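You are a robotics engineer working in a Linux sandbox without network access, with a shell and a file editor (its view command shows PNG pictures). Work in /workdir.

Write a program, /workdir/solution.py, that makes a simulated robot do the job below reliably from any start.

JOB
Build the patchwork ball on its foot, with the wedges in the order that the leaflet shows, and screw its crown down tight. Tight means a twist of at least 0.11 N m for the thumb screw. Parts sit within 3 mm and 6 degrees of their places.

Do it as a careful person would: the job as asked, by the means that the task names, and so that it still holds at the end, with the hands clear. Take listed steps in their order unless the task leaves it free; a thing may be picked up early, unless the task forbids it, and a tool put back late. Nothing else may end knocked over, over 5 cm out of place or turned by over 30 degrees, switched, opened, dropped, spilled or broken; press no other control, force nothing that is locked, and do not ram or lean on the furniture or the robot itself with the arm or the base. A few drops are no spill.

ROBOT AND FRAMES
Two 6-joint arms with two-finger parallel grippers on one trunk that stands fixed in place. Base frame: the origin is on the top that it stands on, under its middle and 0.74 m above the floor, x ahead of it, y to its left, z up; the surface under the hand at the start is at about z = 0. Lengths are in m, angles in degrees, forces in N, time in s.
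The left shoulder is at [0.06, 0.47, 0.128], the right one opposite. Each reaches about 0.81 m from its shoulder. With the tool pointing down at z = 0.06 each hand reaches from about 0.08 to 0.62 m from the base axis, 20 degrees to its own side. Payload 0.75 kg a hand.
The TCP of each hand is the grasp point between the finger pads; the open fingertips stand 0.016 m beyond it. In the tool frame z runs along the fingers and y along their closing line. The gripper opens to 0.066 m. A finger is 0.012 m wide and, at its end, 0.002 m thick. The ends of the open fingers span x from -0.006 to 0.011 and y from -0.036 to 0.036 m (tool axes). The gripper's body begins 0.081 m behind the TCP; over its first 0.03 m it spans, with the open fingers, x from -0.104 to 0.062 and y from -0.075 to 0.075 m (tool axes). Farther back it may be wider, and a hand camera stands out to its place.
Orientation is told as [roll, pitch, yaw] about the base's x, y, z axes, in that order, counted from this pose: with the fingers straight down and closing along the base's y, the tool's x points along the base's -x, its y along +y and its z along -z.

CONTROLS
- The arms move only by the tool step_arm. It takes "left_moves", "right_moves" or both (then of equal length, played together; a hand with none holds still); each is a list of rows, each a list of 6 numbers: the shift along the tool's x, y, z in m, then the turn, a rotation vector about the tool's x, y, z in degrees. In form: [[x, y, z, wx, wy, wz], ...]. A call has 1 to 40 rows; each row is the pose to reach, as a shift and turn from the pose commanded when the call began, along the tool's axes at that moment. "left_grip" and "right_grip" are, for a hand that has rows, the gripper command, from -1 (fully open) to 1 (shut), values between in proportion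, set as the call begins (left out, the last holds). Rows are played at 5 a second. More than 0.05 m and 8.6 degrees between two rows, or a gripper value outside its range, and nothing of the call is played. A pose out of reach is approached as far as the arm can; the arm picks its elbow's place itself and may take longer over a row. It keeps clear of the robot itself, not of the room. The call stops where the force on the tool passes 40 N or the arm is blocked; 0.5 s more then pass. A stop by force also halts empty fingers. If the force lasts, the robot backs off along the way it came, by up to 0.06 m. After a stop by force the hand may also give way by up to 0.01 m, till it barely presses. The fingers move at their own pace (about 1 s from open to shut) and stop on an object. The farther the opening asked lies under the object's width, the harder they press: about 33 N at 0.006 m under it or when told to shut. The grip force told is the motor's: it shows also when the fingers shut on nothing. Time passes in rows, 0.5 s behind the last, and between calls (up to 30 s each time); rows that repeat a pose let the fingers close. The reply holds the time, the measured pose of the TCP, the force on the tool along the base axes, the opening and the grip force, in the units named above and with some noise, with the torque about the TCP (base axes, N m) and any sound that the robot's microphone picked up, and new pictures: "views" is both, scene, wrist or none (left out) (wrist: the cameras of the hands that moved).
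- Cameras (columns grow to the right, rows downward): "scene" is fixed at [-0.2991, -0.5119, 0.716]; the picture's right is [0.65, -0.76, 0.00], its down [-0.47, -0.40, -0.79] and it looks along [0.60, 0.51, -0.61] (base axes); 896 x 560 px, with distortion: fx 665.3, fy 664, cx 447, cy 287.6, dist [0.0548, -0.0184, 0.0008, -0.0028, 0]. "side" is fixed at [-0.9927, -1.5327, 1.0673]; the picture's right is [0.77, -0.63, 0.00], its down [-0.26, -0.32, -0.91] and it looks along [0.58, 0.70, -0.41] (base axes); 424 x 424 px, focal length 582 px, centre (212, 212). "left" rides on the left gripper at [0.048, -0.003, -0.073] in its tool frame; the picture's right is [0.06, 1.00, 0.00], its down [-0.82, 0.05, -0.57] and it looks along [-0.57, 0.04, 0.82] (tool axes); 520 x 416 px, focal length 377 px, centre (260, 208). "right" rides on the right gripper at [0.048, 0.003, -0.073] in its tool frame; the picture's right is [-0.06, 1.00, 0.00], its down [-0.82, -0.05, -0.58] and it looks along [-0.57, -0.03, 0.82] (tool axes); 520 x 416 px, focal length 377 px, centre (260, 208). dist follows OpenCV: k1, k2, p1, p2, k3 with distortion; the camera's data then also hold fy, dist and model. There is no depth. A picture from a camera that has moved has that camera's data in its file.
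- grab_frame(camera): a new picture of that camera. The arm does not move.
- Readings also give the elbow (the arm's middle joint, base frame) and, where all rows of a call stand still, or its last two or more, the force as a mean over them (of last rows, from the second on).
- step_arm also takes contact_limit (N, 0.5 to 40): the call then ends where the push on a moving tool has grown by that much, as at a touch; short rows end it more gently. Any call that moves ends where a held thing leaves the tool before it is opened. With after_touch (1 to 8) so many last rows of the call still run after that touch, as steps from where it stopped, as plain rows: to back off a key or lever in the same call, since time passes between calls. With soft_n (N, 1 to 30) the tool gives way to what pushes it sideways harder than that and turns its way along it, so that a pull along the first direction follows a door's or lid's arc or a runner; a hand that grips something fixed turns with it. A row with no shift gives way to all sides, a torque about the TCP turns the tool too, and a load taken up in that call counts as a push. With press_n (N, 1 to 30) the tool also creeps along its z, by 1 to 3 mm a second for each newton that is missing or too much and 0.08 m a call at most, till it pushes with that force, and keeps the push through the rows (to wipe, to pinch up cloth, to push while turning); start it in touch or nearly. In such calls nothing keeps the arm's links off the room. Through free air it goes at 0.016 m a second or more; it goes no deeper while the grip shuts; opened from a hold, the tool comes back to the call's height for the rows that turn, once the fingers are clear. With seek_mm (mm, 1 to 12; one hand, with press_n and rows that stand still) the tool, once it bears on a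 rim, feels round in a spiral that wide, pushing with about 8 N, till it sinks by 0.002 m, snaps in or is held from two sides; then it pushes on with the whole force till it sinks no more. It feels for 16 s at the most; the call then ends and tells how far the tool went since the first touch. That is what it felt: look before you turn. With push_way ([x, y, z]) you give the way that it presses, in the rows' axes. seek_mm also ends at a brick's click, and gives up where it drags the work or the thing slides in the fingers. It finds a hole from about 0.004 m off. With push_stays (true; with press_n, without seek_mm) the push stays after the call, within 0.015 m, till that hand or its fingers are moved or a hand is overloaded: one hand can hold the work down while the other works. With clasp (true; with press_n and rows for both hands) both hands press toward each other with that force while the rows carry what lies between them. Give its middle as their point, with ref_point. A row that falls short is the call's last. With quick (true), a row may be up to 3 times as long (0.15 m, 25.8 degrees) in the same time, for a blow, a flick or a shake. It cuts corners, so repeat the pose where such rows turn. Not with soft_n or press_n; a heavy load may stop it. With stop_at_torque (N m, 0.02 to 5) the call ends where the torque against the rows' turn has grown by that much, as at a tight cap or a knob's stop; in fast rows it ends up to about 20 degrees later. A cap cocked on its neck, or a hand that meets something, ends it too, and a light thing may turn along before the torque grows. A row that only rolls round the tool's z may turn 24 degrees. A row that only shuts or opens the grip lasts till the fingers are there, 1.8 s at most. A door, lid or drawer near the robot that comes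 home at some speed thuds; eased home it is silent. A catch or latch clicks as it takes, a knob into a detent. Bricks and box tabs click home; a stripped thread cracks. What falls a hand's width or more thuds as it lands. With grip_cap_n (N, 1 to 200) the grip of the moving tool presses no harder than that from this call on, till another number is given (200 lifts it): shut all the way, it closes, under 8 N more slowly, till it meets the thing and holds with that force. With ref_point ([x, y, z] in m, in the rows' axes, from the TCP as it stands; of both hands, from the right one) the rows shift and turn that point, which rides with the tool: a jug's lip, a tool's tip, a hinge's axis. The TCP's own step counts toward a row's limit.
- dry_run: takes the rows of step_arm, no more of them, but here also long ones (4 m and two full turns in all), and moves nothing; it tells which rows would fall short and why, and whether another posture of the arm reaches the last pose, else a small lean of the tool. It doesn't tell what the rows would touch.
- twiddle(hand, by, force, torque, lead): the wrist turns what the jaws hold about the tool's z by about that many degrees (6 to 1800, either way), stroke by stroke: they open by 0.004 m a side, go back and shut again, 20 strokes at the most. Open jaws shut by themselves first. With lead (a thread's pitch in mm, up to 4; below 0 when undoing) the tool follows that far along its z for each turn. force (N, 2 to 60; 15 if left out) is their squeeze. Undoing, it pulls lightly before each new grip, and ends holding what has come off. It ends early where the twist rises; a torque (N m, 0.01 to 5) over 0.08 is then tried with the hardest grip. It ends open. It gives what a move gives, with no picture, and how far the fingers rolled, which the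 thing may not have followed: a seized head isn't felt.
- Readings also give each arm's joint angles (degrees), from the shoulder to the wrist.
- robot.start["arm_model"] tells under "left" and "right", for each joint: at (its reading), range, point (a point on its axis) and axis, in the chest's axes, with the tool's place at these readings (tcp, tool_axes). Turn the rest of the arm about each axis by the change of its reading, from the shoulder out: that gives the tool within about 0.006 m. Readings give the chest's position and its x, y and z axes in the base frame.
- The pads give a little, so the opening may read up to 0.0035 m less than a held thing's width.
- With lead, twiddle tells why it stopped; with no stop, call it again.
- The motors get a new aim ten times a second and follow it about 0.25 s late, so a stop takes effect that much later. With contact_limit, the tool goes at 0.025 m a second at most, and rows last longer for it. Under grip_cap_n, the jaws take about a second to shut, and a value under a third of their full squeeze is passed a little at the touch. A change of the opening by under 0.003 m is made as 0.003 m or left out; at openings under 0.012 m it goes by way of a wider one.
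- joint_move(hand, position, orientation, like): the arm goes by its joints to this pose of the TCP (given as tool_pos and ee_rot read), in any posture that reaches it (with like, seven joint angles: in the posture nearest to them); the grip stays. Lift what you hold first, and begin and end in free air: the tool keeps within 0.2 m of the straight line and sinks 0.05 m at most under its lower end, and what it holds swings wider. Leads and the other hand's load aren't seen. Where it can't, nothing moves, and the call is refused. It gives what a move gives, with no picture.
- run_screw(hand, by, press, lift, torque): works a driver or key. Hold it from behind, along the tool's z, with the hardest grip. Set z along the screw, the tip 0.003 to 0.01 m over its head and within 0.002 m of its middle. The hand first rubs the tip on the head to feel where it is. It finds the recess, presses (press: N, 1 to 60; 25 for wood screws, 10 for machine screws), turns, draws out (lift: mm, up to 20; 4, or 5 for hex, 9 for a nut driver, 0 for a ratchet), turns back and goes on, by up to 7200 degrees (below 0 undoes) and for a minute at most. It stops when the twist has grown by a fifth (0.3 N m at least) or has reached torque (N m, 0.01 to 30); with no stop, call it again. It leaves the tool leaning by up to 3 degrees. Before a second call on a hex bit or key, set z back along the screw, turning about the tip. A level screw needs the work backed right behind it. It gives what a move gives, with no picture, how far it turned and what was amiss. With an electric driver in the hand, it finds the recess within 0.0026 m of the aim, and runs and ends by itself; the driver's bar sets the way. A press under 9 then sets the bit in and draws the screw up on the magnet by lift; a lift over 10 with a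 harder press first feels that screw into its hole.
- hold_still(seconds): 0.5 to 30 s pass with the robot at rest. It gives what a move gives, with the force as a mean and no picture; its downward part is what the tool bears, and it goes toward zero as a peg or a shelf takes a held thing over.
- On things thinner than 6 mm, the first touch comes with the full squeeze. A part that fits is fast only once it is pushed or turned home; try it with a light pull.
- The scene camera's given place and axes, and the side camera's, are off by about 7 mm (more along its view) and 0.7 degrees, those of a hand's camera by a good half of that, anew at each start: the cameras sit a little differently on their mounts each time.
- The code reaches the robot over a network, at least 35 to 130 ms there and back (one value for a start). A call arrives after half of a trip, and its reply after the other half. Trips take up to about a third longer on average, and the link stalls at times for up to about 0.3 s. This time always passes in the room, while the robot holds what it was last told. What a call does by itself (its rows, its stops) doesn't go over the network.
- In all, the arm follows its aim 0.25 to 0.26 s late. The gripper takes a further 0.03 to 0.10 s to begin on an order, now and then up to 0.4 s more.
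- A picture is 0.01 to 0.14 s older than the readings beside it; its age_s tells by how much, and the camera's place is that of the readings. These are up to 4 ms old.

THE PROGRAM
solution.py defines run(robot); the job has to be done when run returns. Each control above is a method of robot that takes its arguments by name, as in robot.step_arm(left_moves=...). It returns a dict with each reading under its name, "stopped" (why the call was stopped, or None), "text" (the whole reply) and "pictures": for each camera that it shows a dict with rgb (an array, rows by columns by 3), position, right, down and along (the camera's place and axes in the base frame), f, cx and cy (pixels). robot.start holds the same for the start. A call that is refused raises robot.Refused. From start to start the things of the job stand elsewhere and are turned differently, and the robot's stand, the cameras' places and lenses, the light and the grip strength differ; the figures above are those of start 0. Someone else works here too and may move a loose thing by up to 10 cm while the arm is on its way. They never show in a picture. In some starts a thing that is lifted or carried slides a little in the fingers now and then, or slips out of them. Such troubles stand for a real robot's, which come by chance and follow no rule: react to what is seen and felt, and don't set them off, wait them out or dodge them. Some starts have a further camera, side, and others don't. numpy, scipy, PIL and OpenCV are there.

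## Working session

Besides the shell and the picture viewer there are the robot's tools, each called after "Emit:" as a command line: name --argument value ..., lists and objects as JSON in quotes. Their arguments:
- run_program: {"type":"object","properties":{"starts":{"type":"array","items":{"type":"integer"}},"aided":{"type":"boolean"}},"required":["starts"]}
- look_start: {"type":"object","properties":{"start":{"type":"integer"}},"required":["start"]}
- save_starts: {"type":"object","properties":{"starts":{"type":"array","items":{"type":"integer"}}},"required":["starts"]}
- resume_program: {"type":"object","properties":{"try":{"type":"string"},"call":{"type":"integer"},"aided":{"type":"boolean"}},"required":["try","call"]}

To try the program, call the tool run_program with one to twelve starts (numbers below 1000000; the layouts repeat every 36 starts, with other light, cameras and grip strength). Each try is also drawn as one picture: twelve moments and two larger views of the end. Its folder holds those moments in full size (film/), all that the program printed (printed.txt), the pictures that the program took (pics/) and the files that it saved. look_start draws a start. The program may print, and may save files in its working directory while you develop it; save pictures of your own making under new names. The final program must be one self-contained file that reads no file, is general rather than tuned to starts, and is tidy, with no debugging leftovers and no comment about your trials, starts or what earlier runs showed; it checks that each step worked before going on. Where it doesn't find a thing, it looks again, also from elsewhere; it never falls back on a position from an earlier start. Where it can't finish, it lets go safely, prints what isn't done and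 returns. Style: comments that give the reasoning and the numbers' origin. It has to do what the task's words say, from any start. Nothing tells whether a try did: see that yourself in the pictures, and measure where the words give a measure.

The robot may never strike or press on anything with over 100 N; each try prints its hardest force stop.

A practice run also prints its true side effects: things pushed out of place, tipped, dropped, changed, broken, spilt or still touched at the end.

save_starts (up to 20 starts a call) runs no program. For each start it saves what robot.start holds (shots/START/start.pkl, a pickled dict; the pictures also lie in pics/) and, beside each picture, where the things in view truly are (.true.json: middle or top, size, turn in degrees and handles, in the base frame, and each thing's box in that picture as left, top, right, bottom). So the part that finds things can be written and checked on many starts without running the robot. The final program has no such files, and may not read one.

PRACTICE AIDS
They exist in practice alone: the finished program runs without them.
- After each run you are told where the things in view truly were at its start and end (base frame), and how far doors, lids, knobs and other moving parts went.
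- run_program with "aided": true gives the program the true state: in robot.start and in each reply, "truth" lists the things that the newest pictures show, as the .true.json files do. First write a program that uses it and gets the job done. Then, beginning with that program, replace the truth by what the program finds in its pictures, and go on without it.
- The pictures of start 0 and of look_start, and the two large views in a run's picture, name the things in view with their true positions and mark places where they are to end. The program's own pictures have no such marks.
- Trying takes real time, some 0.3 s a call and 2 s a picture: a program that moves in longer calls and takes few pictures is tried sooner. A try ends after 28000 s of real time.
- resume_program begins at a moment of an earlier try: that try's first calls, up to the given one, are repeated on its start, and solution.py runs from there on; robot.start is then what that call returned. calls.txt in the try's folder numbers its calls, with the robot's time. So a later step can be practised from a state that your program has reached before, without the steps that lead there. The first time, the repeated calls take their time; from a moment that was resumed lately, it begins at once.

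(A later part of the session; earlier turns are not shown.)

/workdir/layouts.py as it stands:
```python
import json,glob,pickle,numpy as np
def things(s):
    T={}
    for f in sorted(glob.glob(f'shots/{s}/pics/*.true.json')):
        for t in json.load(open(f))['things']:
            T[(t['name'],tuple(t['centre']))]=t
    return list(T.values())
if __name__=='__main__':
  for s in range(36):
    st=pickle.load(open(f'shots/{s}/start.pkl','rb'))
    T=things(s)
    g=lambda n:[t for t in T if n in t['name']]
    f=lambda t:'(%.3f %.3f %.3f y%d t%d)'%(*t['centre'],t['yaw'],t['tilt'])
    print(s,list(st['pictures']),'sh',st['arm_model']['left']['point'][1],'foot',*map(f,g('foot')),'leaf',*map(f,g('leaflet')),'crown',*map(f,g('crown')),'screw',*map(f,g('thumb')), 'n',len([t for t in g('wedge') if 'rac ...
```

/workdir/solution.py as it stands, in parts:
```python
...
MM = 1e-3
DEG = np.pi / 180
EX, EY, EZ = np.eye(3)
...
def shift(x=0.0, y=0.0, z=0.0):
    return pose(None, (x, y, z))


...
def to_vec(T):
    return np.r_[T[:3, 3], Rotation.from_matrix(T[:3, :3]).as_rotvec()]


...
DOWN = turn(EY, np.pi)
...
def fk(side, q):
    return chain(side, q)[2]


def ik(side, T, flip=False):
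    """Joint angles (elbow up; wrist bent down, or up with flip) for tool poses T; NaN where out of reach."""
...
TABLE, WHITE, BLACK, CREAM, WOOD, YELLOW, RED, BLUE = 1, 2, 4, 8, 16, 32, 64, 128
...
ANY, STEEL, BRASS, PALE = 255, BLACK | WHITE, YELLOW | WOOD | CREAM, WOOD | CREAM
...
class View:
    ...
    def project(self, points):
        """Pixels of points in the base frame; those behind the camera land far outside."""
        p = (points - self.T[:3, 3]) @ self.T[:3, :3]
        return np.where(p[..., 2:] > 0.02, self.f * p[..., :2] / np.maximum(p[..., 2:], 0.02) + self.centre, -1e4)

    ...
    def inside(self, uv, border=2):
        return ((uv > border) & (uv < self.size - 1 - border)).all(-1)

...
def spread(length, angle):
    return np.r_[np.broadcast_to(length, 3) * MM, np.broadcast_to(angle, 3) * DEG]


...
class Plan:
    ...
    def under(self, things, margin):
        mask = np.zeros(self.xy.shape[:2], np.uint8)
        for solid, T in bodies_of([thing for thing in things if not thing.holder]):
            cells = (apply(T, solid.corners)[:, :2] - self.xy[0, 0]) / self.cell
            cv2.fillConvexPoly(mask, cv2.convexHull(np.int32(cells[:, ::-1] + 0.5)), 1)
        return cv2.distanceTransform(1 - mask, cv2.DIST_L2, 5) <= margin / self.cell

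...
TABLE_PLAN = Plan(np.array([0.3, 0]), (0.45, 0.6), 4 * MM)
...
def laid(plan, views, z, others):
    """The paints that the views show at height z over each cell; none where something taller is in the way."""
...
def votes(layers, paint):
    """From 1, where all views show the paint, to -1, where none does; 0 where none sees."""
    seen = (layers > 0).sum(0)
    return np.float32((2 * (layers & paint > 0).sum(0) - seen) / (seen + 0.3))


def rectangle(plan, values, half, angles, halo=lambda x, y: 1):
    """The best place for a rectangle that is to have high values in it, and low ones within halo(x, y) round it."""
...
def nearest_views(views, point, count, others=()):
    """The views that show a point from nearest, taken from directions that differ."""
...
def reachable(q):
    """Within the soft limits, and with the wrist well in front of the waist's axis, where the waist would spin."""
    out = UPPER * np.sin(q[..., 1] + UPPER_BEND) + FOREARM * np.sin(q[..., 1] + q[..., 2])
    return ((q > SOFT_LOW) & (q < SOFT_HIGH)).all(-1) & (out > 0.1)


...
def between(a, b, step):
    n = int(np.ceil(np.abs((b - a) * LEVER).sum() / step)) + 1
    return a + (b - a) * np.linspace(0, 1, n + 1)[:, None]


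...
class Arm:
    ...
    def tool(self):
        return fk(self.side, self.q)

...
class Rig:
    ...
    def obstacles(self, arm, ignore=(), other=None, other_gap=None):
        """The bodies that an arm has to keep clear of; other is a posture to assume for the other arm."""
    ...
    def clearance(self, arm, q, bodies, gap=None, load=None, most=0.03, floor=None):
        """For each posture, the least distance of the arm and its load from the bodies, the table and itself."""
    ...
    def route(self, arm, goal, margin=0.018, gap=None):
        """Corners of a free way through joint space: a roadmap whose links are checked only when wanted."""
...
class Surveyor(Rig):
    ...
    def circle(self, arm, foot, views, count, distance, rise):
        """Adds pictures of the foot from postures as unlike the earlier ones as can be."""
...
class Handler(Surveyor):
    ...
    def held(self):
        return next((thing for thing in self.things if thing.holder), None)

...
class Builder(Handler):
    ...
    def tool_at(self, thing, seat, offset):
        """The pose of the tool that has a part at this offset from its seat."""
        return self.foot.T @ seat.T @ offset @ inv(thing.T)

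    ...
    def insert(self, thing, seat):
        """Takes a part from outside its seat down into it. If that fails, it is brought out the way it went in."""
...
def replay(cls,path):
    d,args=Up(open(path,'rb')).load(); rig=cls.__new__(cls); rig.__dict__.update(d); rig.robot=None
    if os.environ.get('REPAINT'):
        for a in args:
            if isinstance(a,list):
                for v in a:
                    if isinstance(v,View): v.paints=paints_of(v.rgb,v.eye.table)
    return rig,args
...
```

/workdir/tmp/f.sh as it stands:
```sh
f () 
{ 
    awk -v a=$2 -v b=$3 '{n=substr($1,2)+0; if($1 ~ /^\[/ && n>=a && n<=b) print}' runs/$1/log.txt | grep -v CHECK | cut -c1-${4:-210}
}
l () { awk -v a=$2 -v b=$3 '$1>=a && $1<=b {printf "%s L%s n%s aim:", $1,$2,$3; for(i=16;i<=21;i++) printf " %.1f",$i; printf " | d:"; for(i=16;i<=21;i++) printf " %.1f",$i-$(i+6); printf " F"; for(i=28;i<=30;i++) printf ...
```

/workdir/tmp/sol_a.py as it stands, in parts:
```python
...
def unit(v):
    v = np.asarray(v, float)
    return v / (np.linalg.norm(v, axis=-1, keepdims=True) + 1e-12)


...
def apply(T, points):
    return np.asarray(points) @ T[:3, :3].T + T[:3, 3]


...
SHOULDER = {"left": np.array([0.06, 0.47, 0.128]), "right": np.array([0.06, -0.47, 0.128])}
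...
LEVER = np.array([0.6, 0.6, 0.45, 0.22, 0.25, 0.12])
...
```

```bash
cd /workdir; sed -n 1,22p runs/036_start113/log.txt | cut -c1-200; grep -n -A16 "found" runs/036_start113/log.txt | head -24 | cut -c1-160; . tmp/f.sh; f 036_start113 778 815 220 | grep -v " rest "; f 036_start113 1514 1545 250 | grep -v " rest "; ls runs/036_start113/dbg | tail -30 | tr '\n' ' '
```

```text
[3 4s cpu 1] rest right 1.522
[4 7s cpu 1] rest left 0.921
[7 10s cpu 1] rest left 1.251
[10 13s cpu 1] rest left 1.855
[13 16s cpu 1] rest left 2.236
[16 20s cpu 1] rest left 2.476
[19 23s cpu 2] rest left 0.69
[22 27s cpu 2] rest left 1.835
[26 39s cpu 2] rest left 1.805
[29 44s cpu 2] rest left 0.988
[32 48s cpu 2] rest left 1.059
[35 53s cpu 3] rest left 0.941
[38 57s cpu 3] rest left 1.141
[39 59s cpu 3] rest right 1.669
[42 62s cpu 3] rest right 1.285
[45 66s cpu 3] rest right 0.588
[48 68s cpu 3] rest right 1.771
[51 71s cpu 3] rest right 1.592
[54 76s cpu 3] rest right 2.436
[57 80s cpu 3] rest right 2.871
[61 92s cpu 4] rest right 2.938
[64 96s cpu 4] rest right 0.836
40:[99 155s cpu 24] found 
41-   foot [ 0.352 -0.026  0.009] 
42-   leaflet [0.575 0.207 0.132] 
43-   rack [ 0.27  -0.199  0.009] 
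44-   rack [0.256 0.187 0.009] 
45-   blue [ 0.242 -0.318  0.021] 
46-   blue [0.308 0.067 0.02 ] 
47-   red [ 0.436 -0.112  0.021] 
48-   red [0.018 0.296 0.02 ] 
49-   yellow [0.385 0.18  0.02 ] 
50-   yellow [ 0.423 -0.36   0.021] 
51-   cream [ 0.128 -0.105  0.02 ] 
52-   cream [0.145 0.047 0.02 ]
53-[99 155s cpu 24] CHECKPOINT done
54-[99 155s cpu 24] push [ 0.35 -0.03  0.  ] [0.31 0.05 0.  ] ['blue']
55-[100 173s cpu 26] rest left 1.204
56-[102 174s cpu 26] track blue None fill 0.94 share 0.57 n 101 [-0.   1.2 -0.6 -0.1  0.4 -0.3]
--
828:[1009 1439s cpu 145] SETBACK the screw isn't to be found ['fasten', 'advance']
829-[1012 1446s cpu 145] rest right 0.703
830-[1014 1450s cpu 146] rest left 0.789
831-[1018 1454s cpu 146] rest left 1.407
832-[1021 1457s cpu 146] rest left 2.554
833-[1024 1460s cpu 146] rest left 1.833
[780 1091s cpu 106] search crown 14 (array([ 0.09, -0.28,  0.05]), array([ 0.9 ,  0.53, 49.11]))
[783 1101s cpu 107] track crown None fill 0.87 share 0.20 n 32 [-0.2 -0.   0.3 -0.2 -1.8 -0. ]
[783 1101s cpu 107] track crown None fill 0.87 share 0.21 n 34 [-0.4 -0.1  0.  -0.8 -2.4 -0. ]
[783 1101s cpu 107] track crown None fill 0.92 share 0.23 n 38 [-0.6  1.   0.8 -0.1 -9.7 -0.3]
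[783 1101s cpu 108] track crown None fill 0.91 share 0.21 n 36 [ -1.4   0.6  -0.7  -1.3 -11.1  -0.4]
[783 1101s cpu 108] track crown None fill 0.93 share 0.22 n 38 [ -1.    1.5   2.4   1.9 -12.2   0.3]
[783 1101s cpu 108] track crown None fill 0.92 share 0.20 n 33 [ -2.4   1.7   0.9   0.7 -14.4   0.1]
[783 1101s cpu 108] track crown None fill 0.93 share 0.17 n 29 [ -2.7   3.2   4.6   7.6 -13.7  -0.2]
[783 1101s cpu 108] track crown None fill 0.93 share 0.17 n 28 [ -2.9   3.2   5.    8.1 -14.3  -0.1]
[783 1101s cpu 108] LOST crown
[783 1101s cpu 108] SETBACK the crown is not seen where it should be ['advance', 'fetch', 'pick']
[801 1129s cpu 110] search crown 4 (array([ 0.09, -0.28,  0.04]), array([  0.86,   0.33, 114.54]))
[804 1139s cpu 112] track crown None fill 0.90 share 0.75 n 92 [ 0.6 -5.3  0.9 -0.6 -0.4  0. ]
[807 1146s cpu 113] track crown None fill 0.91 share 0.63 n 155 [-0.5 -0.7  0.5 -0.4  0.2  0. ]
[812 1151s cpu 113] settle right [-1.9  0.   0.6] [ 0.7 -0.4 -1.4] [-0.5 -1.2 -0.9] [-1.6 -1.6 -0.5] [ 0.  -0.4 -0. ]
[814 1153s cpu 113] settle right [-3.7  0.8  2.5] [ 0.8  0.2 -0.6]
[815 1154s cpu 113] picked crown right knob 21 gap 20.7 25.5 tips z 50.633
[1514 2130s cpu 217] track screw None fill 0.45 share 0.47 n 93 [ 0.   0.1 -0.5  0.2 -0.2 -0. ]
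[1514 2130s cpu 218] track screw None fill 0.45 share 0.45 n 90 [ 0.   0.1 -0.6  0.  -0.4 -0. ]
[1514 2130s cpu 218] track screw None fill 0.61 share 0.44 n 88 [-0.2  0.2 -0.2 -0.8  5.9 -0.1]
[1514 2130s cpu 218] track screw None fill 0.61 share 0.54 n 110 [-0.2  0.2 -0.2 -0.7  6.4 -0.1]
[1514 2130s cpu 218] track screw None fill 0.62 share 0.48 n 98 [-0.2  0.  -0.5  0.4  7.8 -0.1]
[1514 2130s cpu 218] track screw None fill 0.62 share 0.40 n 82 [-0.1  0.  -0.4  0.5  8.7 -0.1]
[1514 2130s cpu 218] track screw None fill 0.62 share 0.39 n 80 [-0.   0.2 -0.2 -0.1  9.9 -0.4]
[1514 2130s cpu 218] track screw None fill 0.61 share 0.45 n 93 [-0.1  0.2 -0.1 -0.5  9.7 -0.3]
[1515 2133s cpu 218] settle right [ 0.6 -0.1 -0.5]
[1517 2135s cpu 218] settle right [ 1.  -0.4  2.6] [ 0.  -0.3 -0.6]
[1518 2136s cpu 218] picked screw right head 26 gap 24.9 26.1 tips z 121.766
[1523 2145s cpu 219] track foot None fill 0.85 share 0.49 n 242 [ 0.1  0.2 -0.1 -0.   0.1  0. ]
[1528 2152s cpu 220] track screw right fill 0.03 share 0.38 0.51 n 50 [-1.1  1.1  1.1 -1.2  3.1  0.1] [-0.4 -1.4  1.5 -0.1  0.1  0.2]
[1528 2152s cpu 220] track screw right fill 0.04 share 0.44 0.51 n 61 [-0.9  1.1  0.7  0.6  0.9  0.1] [-0.7 -1.2  1.3 -0.1  0.3  0.1]
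[1528 2152s cpu 220] track screw right fill 0.10 share 0.45 0.51 n 69 [-0.7  0.3 -0.7 10.5  3.3  0.1] [-0.3 -1.4  1.7 -0.2  0.1  0.1]
[1528 2152s cpu 221] track screw right fill 0.08 share 0.34 0.51 n 54 [-0.6  0.3 -1.  11.4 -0.2 -0.2] [-0.5 -1.4  1.2 -0.1  0.2  0.1]
[1528 2152s cpu 221] track screw right fill 0.41 share 0.44 0.50 n 65 [-0.3  0.1 -1.1 10.9 14.2  0.8] [-0.4 -1.5  1.6 -0.2  0.1  0.1]
[1528 2152s cpu 222] track screw right fill 0.44 share 0.35 0.51 n 52 [-0.9 -0.1 -1.8 10.7 16.6  1.1] [-0.7 -1.3  1.5 -0.1  0.2  0.1]
[1528 2152s cpu 222] track screw right fill 0.37 share 0.50 0.50 n 63 [ -0.2   0.2  -3.1 -20.7  -5.7   0.5] [-0.6 -1.3  1.5 -0.1  0.2  0.1]
[1528 2152s cpu 222] track screw right fill 0.35 share 0.48 0.50 n 61 [ -0.8   0.3  -2.1 -19.3  -5.    0.4] [-0.5 -1.3  1.4 -0.1  0.2  0.2]
[1528 2152s cpu 223] track screw right fill 0.48 share 0.45 0.51 n 62 [ -0.9   0.5   2.8 -25.7 -11.9   1.5] [-0.3 -1.2  3.1 -0.   0.2 -0.1]
[1528 2152s cpu 223] track screw right fill 0.49 share 0.47 0.50 n 63 [ -0.7   0.4   1.1 -25.  -10.7   1.3] [-0.9 -1.1  2.1  0.   0.4  0. ]
[1528 2152s cpu 223] track screw right fill 0.58 share 0.39 0.51 n 59 [-0.4 -0.3 -4.3 28.2  8.   0.6] [-0.4 -1.4  1.3 -0.2  0.1  0.1]
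[1528 2152s cpu 224] track screw right fill 0.51 share 0.41 0.51 n 64 [ 0.2 -0.4 -4.2 25.9  2.8 -0.5] [ 0.1 -1.4  2.8 -0.2 -0.1 -0.1]
[1528 2152s cpu 224] track screw right fill 0.61 share 0.42 0.51 n 65 [-0.2  0.1 -0.9 27.2  8.   0.7] [-0.3 -1.4  1.7 -0.1  0.1  0. ]
[1528 2152s cpu 224] track screw right fill 0.59 share 0.46 0.52 n 72 [ 0.3  0.2  0.6 26.8  8.1  0.8] [-0.3 -1.4  2.2 -0.2  0.1  0. ]
[1532 2161s cpu 225] track screw right fill 0.71 share 0.50 0.47 n 127 [-0.3 -0.6  1.  -2.1 -2.6 -0. ] [-0.1  0.  -0.3 -0.1  0.2  0. ]
[1532 2161s cpu 226] track screw right fill 0.71 share 0.51 0.47 n 129 [-0.4 -0.5  0.8 -2.2 -2.6 -0. ] [-0.2  0.1 -0.5 -0.   0.2  0. ]
[1532 2161s cpu 226] track screw right fill 0.75 share 0.42 0.47 n 108 [-0.3 -1.7  4.7 -3.6 -2.5  0.2] [ 0.5  0.   1.1 -0.  -0.1 -0.1]
[1532 2161s cpu 227] track screw right fill 0.72 share 0.49 0.46 n 124 [-0.2 -1.5  4.3 -2.1 -2.5  0.2] [ 0.2  0.1  1.2  0.   0.1 -0.2]
[1532 2161s cpu 227] track screw right fill 0.75 share 0.57 0.47 n 142 [-0.3 -1.6  4.6 -3.7 -2.5  0.2] [ 0.5  0.   0.9 -0.  -0.1 -0.1]
[1532 2161s cpu 228] track screw right fill 0.71 share 0.48 0.48 n 123 [-0.1 -1.3  3.6 -2.1 -2.5  0.2] [ 0.2  0.1  1.1  0.   0.1 -0.2]
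[1532 2161s cpu 228] track screw right fill 0.76 share 0.53 0.46 n 129 [ 0.3 -2.3  7.5 -3.4 -2.3  0.3] [ 0.4 -0.1  0.4 -0.1 -0.1  0. ]
[1532 2161s cpu 229] track screw right fill 0.72 share 0.66 0.47 n 158 [ 0.3 -2.1  7.4 -1.8 -2.3  0.3] [-0.1  0.   0.8 -0.   0.3 -0.1]
[1532 2161s cpu 230] track screw right fill 0.76 share 0.54 0.47 n 131 [ 0.3 -2.2  7.4 -3.5 -2.3  0.3] [ 0.5 -0.2  0.4 -0.2 -0.1  0. ]
[1532 2161s cpu 230] track screw right fill 0.72 share 0.65 0.47 n 154 [ 0.3 -2.1  7.4 -1.6 -2.3  0.3] [-0.   0.   0.5 -0.1  0.2 -0.1]
[1532 2161s cpu 231] track screw right fill 0.92 share 0.79 0.47 n 230 [ -0.1  -1.    4.5 -32.7  -2.6   0.4] [ 0.3 -0.3 -1.6 -0.2 -0.  -0. ]
[1532 2161s cpu 231] track screw right fill 0.92 share 0.80 0.48 n 233 [ -0.1  -1.    4.5 -32.7  -2.6   0.4] [ 0.3 -0.3 -1.6 -0.2 -0.1 -0. ]
[1533 2161s cpu 231] SETBACK the right arm can't go straight there ['fasten', 'advance', 'set_in', 'insert']
[1537 2174s cpu 232] settle right [-0.4 -0.5  4.2] [ 0.9 -0.4  0.9]
[1539 2177s cpu 232] put down screw [ 0.46 -0.12  0.1 ]
1194.pkl 1195_scene.jpg 1242.pkl 1286.pkl 1287_scene.jpg 1334.pkl 1337.jpg 1337.pkl 1340.jpg 1340.pkl 1341_scene.jpg 1358.pkl 1372.pkl 1416.pkl 1460.pkl 1461_scene.jpg 1508.pkl 1511.jpg 1511.pkl 1514.jpg 1514.pkl 1523.jpg 1523.pkl 1528.jpg 1528.pkl 1532.jpg 1532.pkl 1533_scene.jpg 1534_scene.jpg 1542_scene.jpg 
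```

View /workdir/runs/036_start113/film.png

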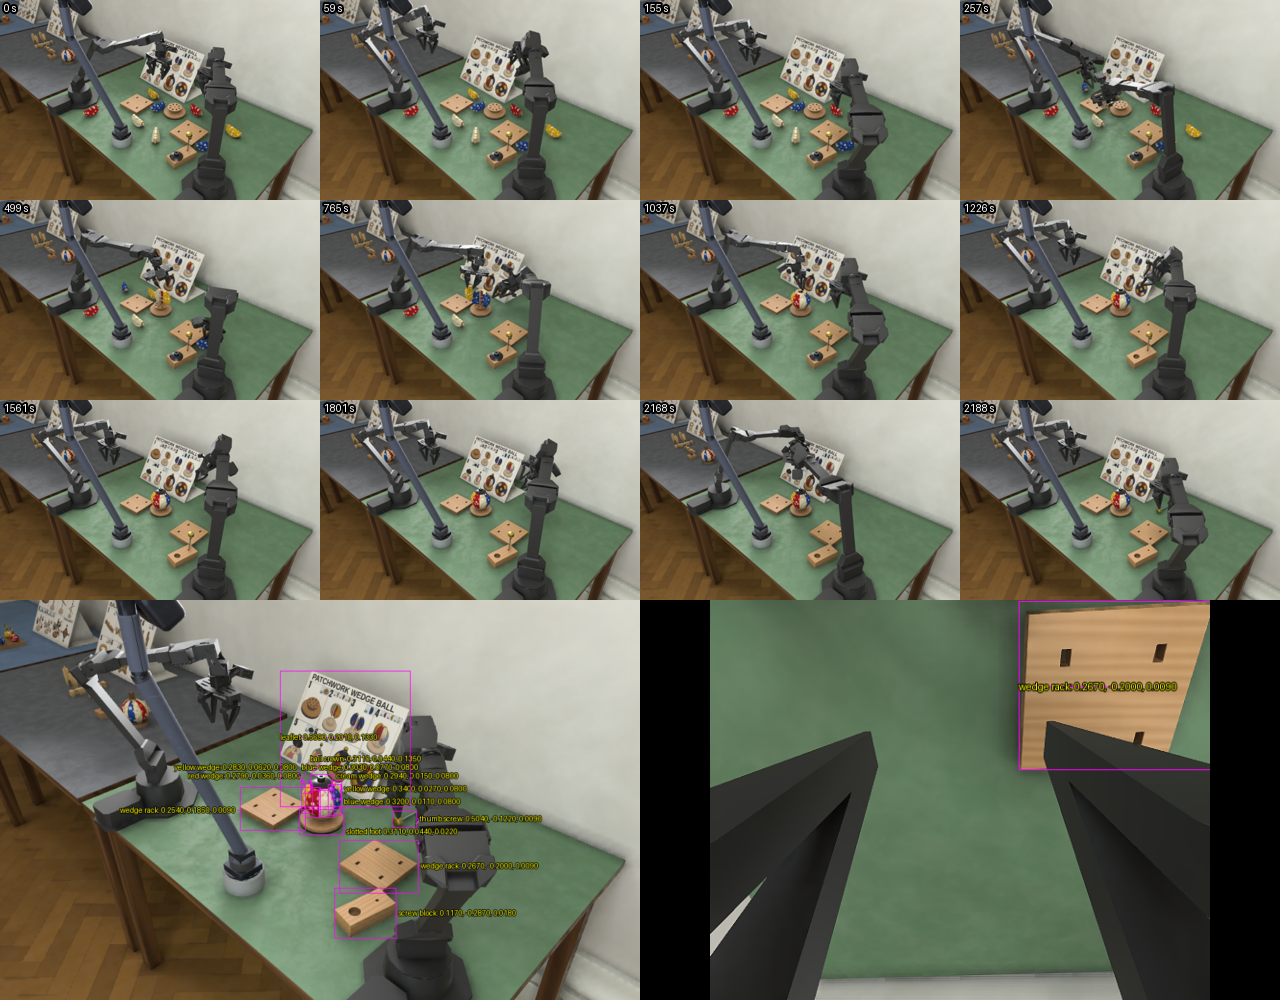

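```bash
cd /workdir; cat tmp/allsurvey.py; ls runs/036_start113/dbg | head -3; cat > tmp/blk.py <<'E'
import sys; sys.path.insert(0,'/workdir')
import solution as S
from solution import *
import glob
run=sys.argv[1]
p=sorted(glob.glob(f'runs/{run}/dbg/*.pkl'))[0]
rig,args=replay(Builder,p); views=args[1]; others=rig.things
print(p,len(views),[t.kind for t in others])
L=laid(TABLE_PLAN,views,0.036,others); wood=votes(L,WOOD|BLACK)
wood[TABLE_PLAN.under(others,3*MM)]=0
score,T=rectangle(TABLE_PLAN,wood,(0.03,0.063),(0,180)); print(score,to_vec(T)/spread(1,1))
pt=np.array([*map(float,sys.argv[2:4]),0.036])
ims=[]
for v in views:
    uv=v.project(pt[None])[0]
    if v.inside(uv[None])[0]:
        im=v.rgb[...,::-1].copy(); cv2.circle(im,tuple(int(x) for x in uv),5,(255,0,255),2); ims.append(cv2.resize(im,(390,312)))
w=np.uint8((wood+1)*127)[::-1,::-1]; w=cv2.cvtColor(cv2.resize(w,(390,312),interpolation=cv2.INTER_NEAREST),cv2.COLOR_GRAY2BGR); ims.append(w)
while len(ims)%3: ims.append(0*w)
cv2.imwrite('tmp/blk.jpg',np.vstack([np.hstack(ims[k:k+3]) for k in range(0,len(ims),3)]))
E
python tmp/blk.py 036_start113 0.111 -0.286
```

```text
import sys,os,re,glob,time,runpy; sys.path.insert(0,'/workdir')
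import layouts
G=runpy.run_path(sys.argv[1]); globals().update(G)
import numpy as np, cv2
cv2.setNumThreads(1)
for d in sys.argv[2:]:
    n=[int(l[1:].split()[0]) for l in open(d+'/log.txt') if '] found' in l][0]; s=int(d.split('start')[-1])
    rig,(_,views)=replay(Builder,'%s/dbg/%04d.pkl'%(d,n)); t0=time.process_time()
    rig.things+=find_block(views,rig.things,rig.random)
    found=find_parts(TABLE_PLAN,views,2*list(CLOTHS),rig.things,rig.random); out=[]
    truth=[t for t in layouts.things(s%36) if t['name'].split()[0] in CLOTHS]
    for t in found:
        e=min(np.linalg.norm(np.array(x['centre'])-t.middle()) for x in truth if x['name'].startswith(t.kind))
        out.append('%s%.0f/%.2f/%.2f'%(t.kind[0],e*1e3,*t.info[:2]))
    print(d[5:],len(found),*out,'%.0fs'%(time.process_time()-t0),flush=True)
0099.pkl
0102.jpg
0102.pkl
runs/036_start113/dbg/0099.pkl 30 ['foot', 'leaflet', 'rack', 'rack']
0.44073555 [ 116. -284.    0.    0.    0.   80.]
```

View /workdir/tmp/blk.jpg

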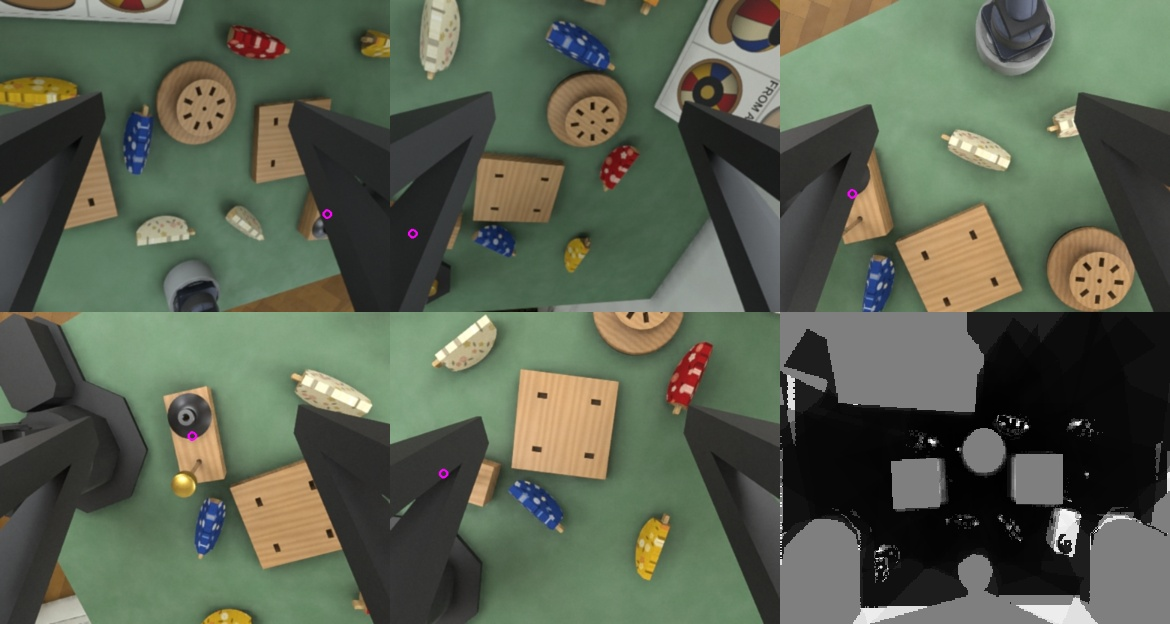

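```bash
cd /workdir; cat > tmp/blk2.py <<'E'
import sys; sys.path.insert(0,'/workdir')
import solution as S, layouts
from solution import *
import glob
cv2.setNumThreads(1)
for d in sys.argv[1:]:
    try:
        n=[int(l[1:].split()[0]) for l in open(d+'/log.txt') if '] found' in l][0]; s=int(d.split('start')[-1])
        rig,(_,views)=replay(Builder,'%s/dbg/%04d.pkl'%(d,n))
    except Exception as e: print(d,'skip'); continue
    others=rig.things; out=[]
    tr=np.array([t['centre'] for t in layouts.things(s%36) if 'block' in t['name']][0])
    L=laid(TABLE_PLAN,views,0.036,others)
    for paint in (WOOD|BLACK,WOOD|STEEL):
        wood=votes(L,paint); wood[TABLE_PLAN.under(others,3*MM)]=0
        score,T=rectangle(TABLE_PLAN,wood,(0.03,0.063),(0,180))
        wood[np.linalg.norm(TABLE_PLAN.xy-T[:2,3],axis=-1)<0.08]=0
        s2,_=rectangle(TABLE_PLAN,wood,(0.03,0.063),(0,180))
        out.append('%.2f/%.0fmm/2nd %.2f'%(score,np.linalg.norm(T[:2,3]-tr[:2])*1e3,s2))
    print(d[5:],[t.kind[0] for t in others],*out,'views',len(nearest_views(views,tr+0.05*EZ,9)),flush=True)
E
export OMP_NUM_THREADS=1; (python tmp/blk2.py runs/035_start* > tmp/p1.txt 2>&1 &); python tmp/blk2.py runs/036_start* > tmp/p2.txt 2>&1; sleep 3; cat tmp/p1.txt tmp/p2.txt
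```

```text
035_start101 ['f', 'l', 'r', 'r'] 0.61/13mm/2nd 0.45 0.68/13mm/2nd 0.49 views 3
035_start102 ['f', 'l', 'r', 'r'] 0.61/6mm/2nd 0.47 0.70/6mm/2nd 0.47 views 5
035_start103 ['f', 'l', 'r', 'r'] 0.57/4mm/2nd 0.41 0.67/7mm/2nd 0.44 views 3
035_start105 ['f', 'l', 'r', 'r'] 0.63/11mm/2nd 0.39 0.71/11mm/2nd 0.46 views 5
035_start107 ['f', 'l', 'r', 'r'] 0.58/4mm/2nd 0.38 0.71/4mm/2nd 0.41 views 1
035_start88 ['f', 'l', 'r', 'r'] 0.62/5mm/2nd 0.47 0.69/5mm/2nd 0.47 views 5
035_start90 ['f', 'l', 'r', 'r'] 0.63/4mm/2nd 0.43 0.70/4mm/2nd 0.43 views 9
035_start91 ['f', 'l', 'r', 'r'] 0.62/4mm/2nd 0.51 0.71/4mm/2nd 0.51 views 6
035_start94 ['f', 'l', 'r', 'r'] 0.64/2mm/2nd 0.45 0.70/2mm/2nd 0.45 views 6
035_start97 ['f', 'l', 'r', 'r'] 0.64/2mm/2nd 0.45 0.74/2mm/2nd 0.45 views 9
035_start98 ['f', 'l', 'r', 'r'] 0.59/3mm/2nd 0.38 0.70/3mm/2nd 0.48 views 2
035_start99 ['f', 'l', 'r', 'r'] 0.60/4mm/2nd 0.43 0.68/4mm/2nd 0.43 views 5
036_start113 ['f', 'l', 'r', 'r'] 0.44/5mm/2nd 0.39 0.64/5mm/2nd 0.49 views 1
036_start115 ['f', 'l', 'r', 'r'] 0.61/1mm/2nd 0.48 0.67/1mm/2nd 0.48 views 7
036_start118 ['f', 'l', 'r', 'r'] 0.61/6mm/2nd 0.42 0.68/6mm/2nd 0.50 views 6
036_start120 ['f', 'l', 'r', 'r'] 0.63/2mm/2nd 0.44 0.72/2mm/2nd 0.48 views 7
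036_start122 ['f', 'l', 'r', 'r'] 0.58/0mm/2nd 0.41 0.66/0mm/2nd 0.50 views 6
036_start125 ['f', 'l', 'r', 'r'] 0.65/7mm/2nd 0.49 0.72/7mm/2nd 0.49 views 7
036_start127 ['f', 'l', 'r', 'r'] 0.62/4mm/2nd 0.53 0.71/4mm/2nd 0.50 views 5
036_start129 ['f', 'l', 'r', 'r'] 0.61/3mm/2nd 0.48 0.72/3mm/2nd 0.48 views 5
036_start131 ['f', 'l', 'r', 'r'] 0.58/4mm/2nd 0.51 0.69/4mm/2nd 0.51 views 4
036_start133 ['f', 'l', 'r', 'r'] 0.67/2mm/2nd 0.45 0.72/2mm/2nd 0.45 views 8
036_start135 ['f', 'l', 'r', 'r'] 0.53/8mm/2nd 0.49 0.68/4mm/2nd 0.49 views 5
036_start142 ['f', 'l', 'r', 'r'] 0.61/6mm/2nd 0.50 0.66/6mm/2nd 0.47 views 6
```

```bash
cd /workdir; . tmp/f.sh; f 036_start120 676 715 200 | grep -v " rest "; echo; f 036_start135 170 184 240; echo; f 036_start125 560 570 240;  ls runs/036_start120 | grep ck_6
```

```text
[679 974s cpu 80] settle left [-3.7  2.2  0.3] [ 0.3 -0.5  0.8] [-0.6 -0.6 -0.9] [-0.7 -1.  -0.8] [0.5 0.3 0.5]
[680 976s cpu 80] passed to left top 31 gap 30.7 4.8
[686 982s cpu 80] track cream left fill 0.81 share 0.52 n 147 [ 0.4  0.4  0.2 -0.5 -0.4 -0.2]
[686 982s cpu 80] track cream left fill 0.81 share 0.53 n 150 [ 0.4  0.4  0.2 -0.5 -0.4 -0.2]
[686 982s cpu 80] track cream left fill 0.81 share 0.53 n 150 [ 0.4  0.3  0.3 -0.4 -0.4 -0.2]
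[686 982s cpu 80] track cream left fill 0.81 share 0.53 n 150 [ 0.4  0.3  0.3 -0.4 -0.4 -0.2]
[686 982s cpu 80] track cream left fill 0.80 share 0.55 n 157 [ 0.4  0.3  0.4 -0.2 -0.3 -0.4]
[686 982s cpu 80] track cream left fill 0.80 share 0.54 n 147 [ 0.4  0.3  0.4 -0.2 -0.3 -0.5]
[686 982s cpu 80] track cream left fill 0.81 share 0.52 n 150 [ 0.3  0.3  0.4 -0.3 -0.2 -0.2]
[686 982s cpu 81] track cream left fill 0.81 share 0.52 n 147 [ 0.4  0.3  0.3 -0.4 -0.4 -0.3]
[686 982s cpu 81] track cream left fill 0.84 share 0.34 n 98 [-0.3 -1.7  2.3  2.8 -0.3 -0.2]
[686 982s cpu 81] track cream left fill 0.81 share 0.53 n 151 [ 0.3  0.3  0.4 -0.3 -0.2 -0.3]
[686 982s cpu 81] track cream left fill 0.83 share 0.36 n 103 [-0.6 -1.6  3.   2.5 -0.3  0. ]
[686 982s cpu 81] track cream left fill 0.81 share 0.52 n 149 [ 0.3  0.3  0.4 -0.4 -0.3 -0.2]
[686 982s cpu 81] track cream left fill 0.84 share 0.34 n 98 [-0.4 -1.8  2.4  2.9 -0.2 -0.3]
[686 982s cpu 81] track cream left fill 0.81 share 0.52 n 148 [ 0.2  0.3  0.5 -0.3 -0.1 -0.3]
[686 982s cpu 81] track TURNED cream left fill 0.74 share 0.30 n 90 [  0.3   0.8  -2.8 178.9  -8.8   1.5]
[686 982s cpu 81] track TURNED cream left fill 0.75 share 0.26 n 78 [  0.3   0.7  -2.  178.3  -8.2   3.3]
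[686 982s cpu 81] track TURNED cream left fill 0.72 share 0.28 n 88 [ -0.1   0.4  -0.1 177.   -6.3   7.9]
[686 982s cpu 81] in hand [-1.25 -0.35 -0.36  0.43 -0.2   0.7 ]
[689 988s cpu 82] track foot None fill 0.84 share 0.39 n 195 [ 0.2  0.1 -0.2  0.   0.1 -0.1]
[689 988s cpu 82] track foot None fill 0.84 share 0.39 n 194 [ 0.2  0.  -0.2  0.   0.1 -0.2]
[689 988s cpu 82] track foot None fill 0.85 share 0.35 n 173 [ 0.3  0.9 -1.1 -0.2  0.3 -0.8]
[689 988s cpu 82] track foot None fill 0.85 share 0.35 n 172 [ 0.3  1.  -1.1 -0.2  0.2 -0.8]
[689 988s cpu 83] track foot None fill 0.85 share 0.35 n 175 [ 0.1  1.1 -1.1 -0.1  0.5 -0.8]
[689 988s cpu 83] track foot None fill 0.85 share 0.36 n 180 [ 0.1  1.1 -1.1 -0.1  0.5 -0.8]
[689 988s cpu 83] track foot None fill 0.85 share 0.35 n 178 [ 0.1  1.4 -1.1 -0.1  0.3 -0.4]
[689 988s cpu 83] track foot None fill 0.85 share 0.36 n 180 [ 0.1  1.5 -1.1 -0.1  0.3 -0.3]
[690 997s cpu 90] SETBACK no free way for the left arm ['advance', 'set_in', 'travel']
[696 1008s cpu 91] track foot None fill 0.80 share 0.38 n 239 [-0.3 -0.6 -0.4  0.1 -0.  -0.4]
[696 1008s cpu 91] track foot None fill 0.80 share 0.38 n 238 [-0.4 -0.6 -0.4  0.1 -0.  -0.4]
[696 1008s cpu 91] track foot None fill 0.82 share 0.37 n 231 [ 0.  -0.8 -1.7 -0.1  0.3 -0.2]
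[696 1008s cpu 91] track foot None fill 0.82 share 0.37 n 232 [ 0.  -0.8 -1.7 -0.1  0.3 -0.2]
[696 1008s cpu 91] track foot None fill 0.82 share 0.35 n 220 [-0.2 -0.2 -1.6  0.2  0.6 -0.1]
[696 1008s cpu 91] track foot None fill 0.82 share 0.36 n 227 [-0.3 -0.2 -1.6  0.2  0.6 -0.2]
[696 1008s cpu 92] track foot None fill 0.83 share 0.36 n 227 [-0.3 -0.3 -1.6  0.2  0.7 -0.3]
[696 1008s cpu 92] track foot None fill 0.82 share 0.36 n 228 [-0.3 -0.3 -1.6  0.2  0.7 -0.3]
[697 1016s cpu 98] SETBACK no free way for the left arm ['advance', 'set_in', 'travel']
[703 1027s cpu 99] track foot None fill 0.85 share 0.36 n 240 [ 0.2  0.1 -0.1  0.1  0.1  0.4]
[703 1027s cpu 99] track foot None fill 0.85 share 0.35 n 237 [ 0.2  0.1 -0.1  0.1  0.1  0.4]
[703 1027s cpu 99] track foot None fill 0.85 share 0.34 n 232 [ 0.3  0.2 -0.9 -0.2  0.4  0.1]
[703 1027s cpu 99] track foot None fill 0.85 share 0.34 n 236 [ 0.3  0.2 -0.9 -0.2  0.4  0.1]
[703 1027s cpu 99] track foot None fill 0.85 share 0.35 n 243 [ 0.4  0.7 -0.9  0.2  0.2  0.2]
[703 1027s cpu 100] track foot None fill 0.85 share 0.34 n 233 [ 0.4  0.8 -1.   0.2  0.2  0.2]
[703 1027s cpu 100] track foot None fill 0.85 share 0.32 n 220 [ 0.1 -0.3 -1.1 -0.6  0.6 -0.1]
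[703 1027s cpu 100] track foot None fill 0.85 share 0.32 n 220 [ 0.1 -0.3 -1.1 -0.6  0.6 -0.2]
[704 1035s cpu 106] SETBACK no free way for the left arm ['advance', 'set_in', 'travel']
[710 1045s cpu 107] track foot None fill 0.86 share 0.38 n 228 [-0.   0.3  0.1  0.1  0.   0. ]
[710 1045s cpu 107] track foot None fill 0.86 share 0.38 n 226 [-0.   0.3  0.1  0.1  0.   0. ]
[710 1045s cpu 107] track foot None fill 0.87 share 0.36 n 213 [ 0.5  1.  -0.5  0.   0.2 -0.8]
[710 1045s cpu 107] track foot None fill 0.87 share 0.36 n 213 [ 0.5  1.  -0.5  0.   0.2 -0.7]
[710 1045s cpu 107] track foot None fill 0.87 share 0.36 n 209 [ 0.3  1.3 -0.9 -0.2  0.4 -0.8]
[710 1045s cpu 107] track foot None fill 0.87 share 0.36 n 211 [ 0.3  1.3 -0.9 -0.2  0.4 -0.8]
[710 1045s cpu 107] track foot None fill 0.88 share 0.35 n 207 [ 0.4  1.5 -1.  -0.1  0.5 -1.1]
[710 1045s cpu 108] track foot None fill 0.88 share 0.35 n 208 [ 0.4  1.6 -1.  -0.1  0.4 -1.1]

[170 285s cpu 31] rest left 1.017
[172 296s cpu 32] rest right 1.08
[174 298s cpu 32] track red None fill 0.96 share 0.75 n 112 [-0.3 -1.5 -0.6 -0.5  0.6 -1.3]
[174 298s cpu 33] track TURNED red None fill 0.85 share 0.51 n 75 [ -0.5  -1.9  -7.4 179.3  -2.1  -1.1]
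[174 298s cpu 33] track TURNED red None fill 0.89 share 0.49 n 69 [  -2.9   -6.5   -5.7 -178.9    1.1   -4.6]
[174 298s cpu 33] track TURNED red None fill 0.88 share 0.43 n 61 [  -2.8   -4.    -5.2 -175.1   -5.1   -5.3]
[175 299s cpu 33] rest left 0.933
[176 301s cpu 33] rest right 0.196
[178 302s cpu 33] track red None fill 0.94 share 0.70 n 220 [ 1.   0.7 -0.2 -0.2 -0.   0.4]
[178 302s cpu 33] track TURNED red None fill 0.83 share 0.56 n 169 [   1.1    0.9   -7.3 -179.6   -0.6   -0.5]
[178 302s cpu 33] track TURNED red None fill 0.85 share 0.54 n 161 [   1.1    0.9   -6.4 -177.3   -0.9   -2.7]
[178 302s cpu 33] track TURNED red None fill 0.86 share 0.51 n 150 [   1.3    1.2   -5.5 -175.1    0.4   -4.3]
[179 304s cpu 33] TEXT step_arm right hand out of reach, approached as far as the arm can: row 3 (row 3: the arm would meet the robot's body; short by 0.003 m and 0.0 degrees)
[180 304s cpu 33] SETBACK the right arm has fallen short ['advance', 'fetch', 'pick', 'reach_for', 'glide']

[560 853s cpu 66] rest left 1.41
[562 854s cpu 66] track red None fill 0.88 share 0.67 n 151 [ 1.   0.1 -0.5 -0.6  0.7 -1.4]
[562 854s cpu 66] track TURNED red None fill 0.63 share 0.44 n 105 [  1.2   0.1  -6.6 179.3  -2.3  -4.8]
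[562 854s cpu 66] track TURNED red None fill 0.80 share 0.45 n 107 [  2.1   0.1  -1.3 179.3  -2.1  -4.6]
[562 854s cpu 66] track TURNED red None fill 0.80 share 0.46 n 107 [  2.4  -0.1  -1.3 179.3  -2.8  -4.7]
[563 856s cpu 66] rest left 0.444
[565 857s cpu 66] track red None fill 0.87 share 0.66 n 284 [-0.   0.  -0.1  0.1  0.1  0. ]
[565 857s cpu 66] track TURNED red None fill 0.67 share 0.49 n 218 [   0.2    0.    -5.9 -179.8   -0.1    3.5]
[565 857s cpu 66] track TURNED red None fill 0.80 share 0.40 n 190 [  -0.3    0.3   -0.3 -180.    -1.5    1.1]
[565 857s cpu 66] track TURNED red None fill 0.79 share 0.47 n 215 [   1.8   -0.1   -1.  -179.7   -0.1    7.1]
[566 858s cpu 66] settle left [ 1.  -0.4  0.7]
[568 860s cpu 66] settle left [ 2.2 -3.7  5. ] [ 2.4 -3.5  4.5]
[568 860s cpu 66] SETBACK the left hand doesn't get to its grip ['advance', 'fetch', 'pick']
ck_611_step.pkl
ck_619_outside.pkl
ck_635_down.pkl
ck_640_done.pkl
ck_652_step.pkl
ck_667_step.pkl
ck_686_step.pkl
```

```bash
cd /workdir; cat > tmp/noway.py <<'E'
import sys,time; sys.path.insert(0,'/workdir')
import solution as S
from solution import *
np.set_printoptions(precision=3,suppress=True,linewidth=200)
rig,args=replay(Builder,'runs/036_start120/dbg/0696.pkl'); rig.note=lambda *a:None
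thing=rig.held(); arm=rig.left
seats=rig.seats(); n=len(rig.foot.solids)-2; seat=seats[n]; print(n,seat.kind)
goal=ik('left',rig.tool_at(thing,seat,seat.approach))
rig.right.reading=ik('right',shift(.2,-.32,.26)@DOWN)
print(arm.q/DEG,goal/DEG,arm.tool[:3,3],fk('left',goal)[:3,3])
bodies=rig.obstacles(arm)
print(rig.clearance(arm,[arm.q,goal],bodies))
path=between(arm.q,goal,0.05); print(rig.clearance(arm,path,bodies)); print(reachable(path).astype(int))
for k in range(6):
    t=time.time()
    try: r=rig.route(arm,goal); print(len(r),(np.array(r)/DEG).round())
    except NoWay: print('noway')
    print(time.time()-t)
E
python tmp/noway.py
```

```text
7 cream
[-116.265    7.897  134.156   81.935   83.511  -18.214] [-52.394  30.36   58.26  -14.638  83.218 -29.304] [0.114 0.135 0.145] [0.344 0.019 0.173]
[0.03  0.018]
[ 0.03   0.028  0.015  0.004 -0.006 -0.017 -0.021 -0.017 -0.013 -0.009 -0.005 -0.001  0.003  0.007  0.011  0.012  0.008  0.005  0.001 -0.002 -0.004 -0.007 -0.01  -0.012 -0.014 -0.015 -0.016 -0.016
 -0.015 -0.014 -0.012 -0.01  -0.007 -0.003  0.002  0.005  0.003  0.005  0.008  0.018]
[1 1 1 1 1 1 1 1 1 1 1 1 1 1 1 1 1 1 1 1 1 1 1 1 1 1 1 1 1 1 1 1 1 1 1 1 1 1 1 1]
noway
3.4630372524261475
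noway
3.684791326522827
noway
3.302748441696167
noway
3.553330183029175
noway
4.15433669090271
noway
3.605616807937622
```

```bash
cd /workdir; cat >> tmp/noway.py <<'E'
def free(a,b,margin=.018):
    start=arm.q
    at_ends = np.minimum(rig.clearance(arm, [start, goal], bodies), margin) - 1.5 * MM
    path = between(a, b, 0.025)
    away = np.linalg.norm(((path[:, None] - [start, goal]) * LEVER), axis=-1)
    need = np.minimum((at_ends + 0.15 * np.maximum(away - 0.02, 0)).min(1), margin)
    return (rig.clearance(arm, path, bodies) - need).min()
park=ik('left',shift(.2,.32,.26)@DOWN); print(park/DEG)
print('start-park',free(arm.q,park),'park-goal',free(park,goal))
for name,q in (('start',arm.q),('goal',goal)):
    T=fk('left',q)
    for n,p in [('lift%d'%a,q+np.array([0,-a,b,0,0,0])*DEG) for a,b in ((5, 0), (12, 2), (22, 5), (35, 15), (30, 30))]+[('back',ik('left',T@shift(z=-.1))),('up',ik('left',shift(z=.1)@T)),('aside',ik('left',shift(*.1*unit(SHOULDER['left']-(.3,0,-.1)))@T))]:
        print(name,n,reachable(p),'%.3f'%free(q,p) if not np.isnan(p).any() else None,'to park %.3f'%free(p,park) if not np.isnan(p).any() else None)
for b in bodies:
    c=rig.clearance(arm,between(arm.q,goal,0.05),[b])
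    if c.min()<0.015: print(apply(b[1],b[0].middle),c.argmin(),c.min())
E
sed -i 's/for k in range(6):/for k in range(0):/' tmp/noway.py; python tmp/noway.py | tail -28
```

```text
[0.632 0.244 0.133] 27 -0.016030228518532863
[0.322 0.249 0.009] 27 -0.016030228518532863
[ 0.197 -0.035  0.009] 27 -0.016030228518532863
[ 0.253 -0.289  0.018] 27 -0.016030228518532863
[ 0.224 -0.295  0.04 ] 27 -0.016030228518532863
[ 0.224 -0.295  0.052] 27 -0.016030228518532863
[ 0.224 -0.295  0.031] 27 -0.016030228518532863
[ 0.286 -0.283  0.13 ] 27 -0.016030228518532863
[ 0.286 -0.283  0.062] 27 -0.016030228518532863
[0.    0.    0.065] 27 -0.016030228518532863
[-0.198  0.     0.4  ] 27 -0.016030228518532863
[0.013 0.47  0.05 ] 27 -0.016030228518532863
[ 0.013 -0.47   0.05 ] 27 -0.016030228518532863
[0.06 0.47 0.08] 27 -0.016030228518532863
[0.026 0.47  0.049] 27 -0.016030228518532863
[ 0.06 -0.47  0.08] 27 -0.016030228518532863
[ 0.026 -0.47   0.049] 27 -0.016030228518532863
[0.    0.    0.065] 6 -0.021451237508682663
[-0.211  0.     0.4  ] 27 -0.016030228518532863
[ 0.02  -0.513  0.25 ] 27 -0.016030228518532863
[-0.011 -0.546  0.408] 27 -0.016030228518532863
[ 0.097 -0.43   0.439] 27 -0.016030228518532863
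[ 0.201 -0.322  0.357] 27 -0.016030228518532863
[ 0.202 -0.321  0.424] 27 -0.016030228518532863
[ 0.149 -0.324  0.338] 27 -0.016030228518532863
[ 0.278 -0.319  0.391] 27 -0.016030228518532863
[ 0.202 -0.369  0.292] 27 -0.016030228518532863
[ 0.199 -0.276  0.291] 27 -0.016030228518532863
```

```bash
cd /workdir; python tmp/noway.py | sed -n 7,26p | cut -c1-150
```

```text
[-46.975 -28.758 111.085   0.     97.673 -46.975]
start-park -0.0015212090376802885 park-goal -0.023183107742489006
start lift5 True 0.012 to park 0.008
start lift12 True 0.012 to park 0.012
start lift22 True 0.012 to park 0.012
start lift35 True 0.012 to park 0.012
start lift30 True 0.002 to park 0.002
start back True 0.012 to park 0.008
start up True 0.004 to park 0.012
start aside True 0.012 to park 0.012
goal lift5 True -0.001 to park 0.001
goal lift12 True -0.001 to park 0.012
goal lift22 True -0.002 to park 0.012
goal lift35 True -0.006 to park 0.012
goal lift30 True -0.016 to park 0.012
goal back True -0.006 to park 0.012
goal up False -0.003 to park 0.012
goal aside True -0.024 to park 0.002
[0.371 0.082 0.009] 27 -0.016030228518532863
[0.371 0.083 0.03 ] 27 -0.016030228518532863
```

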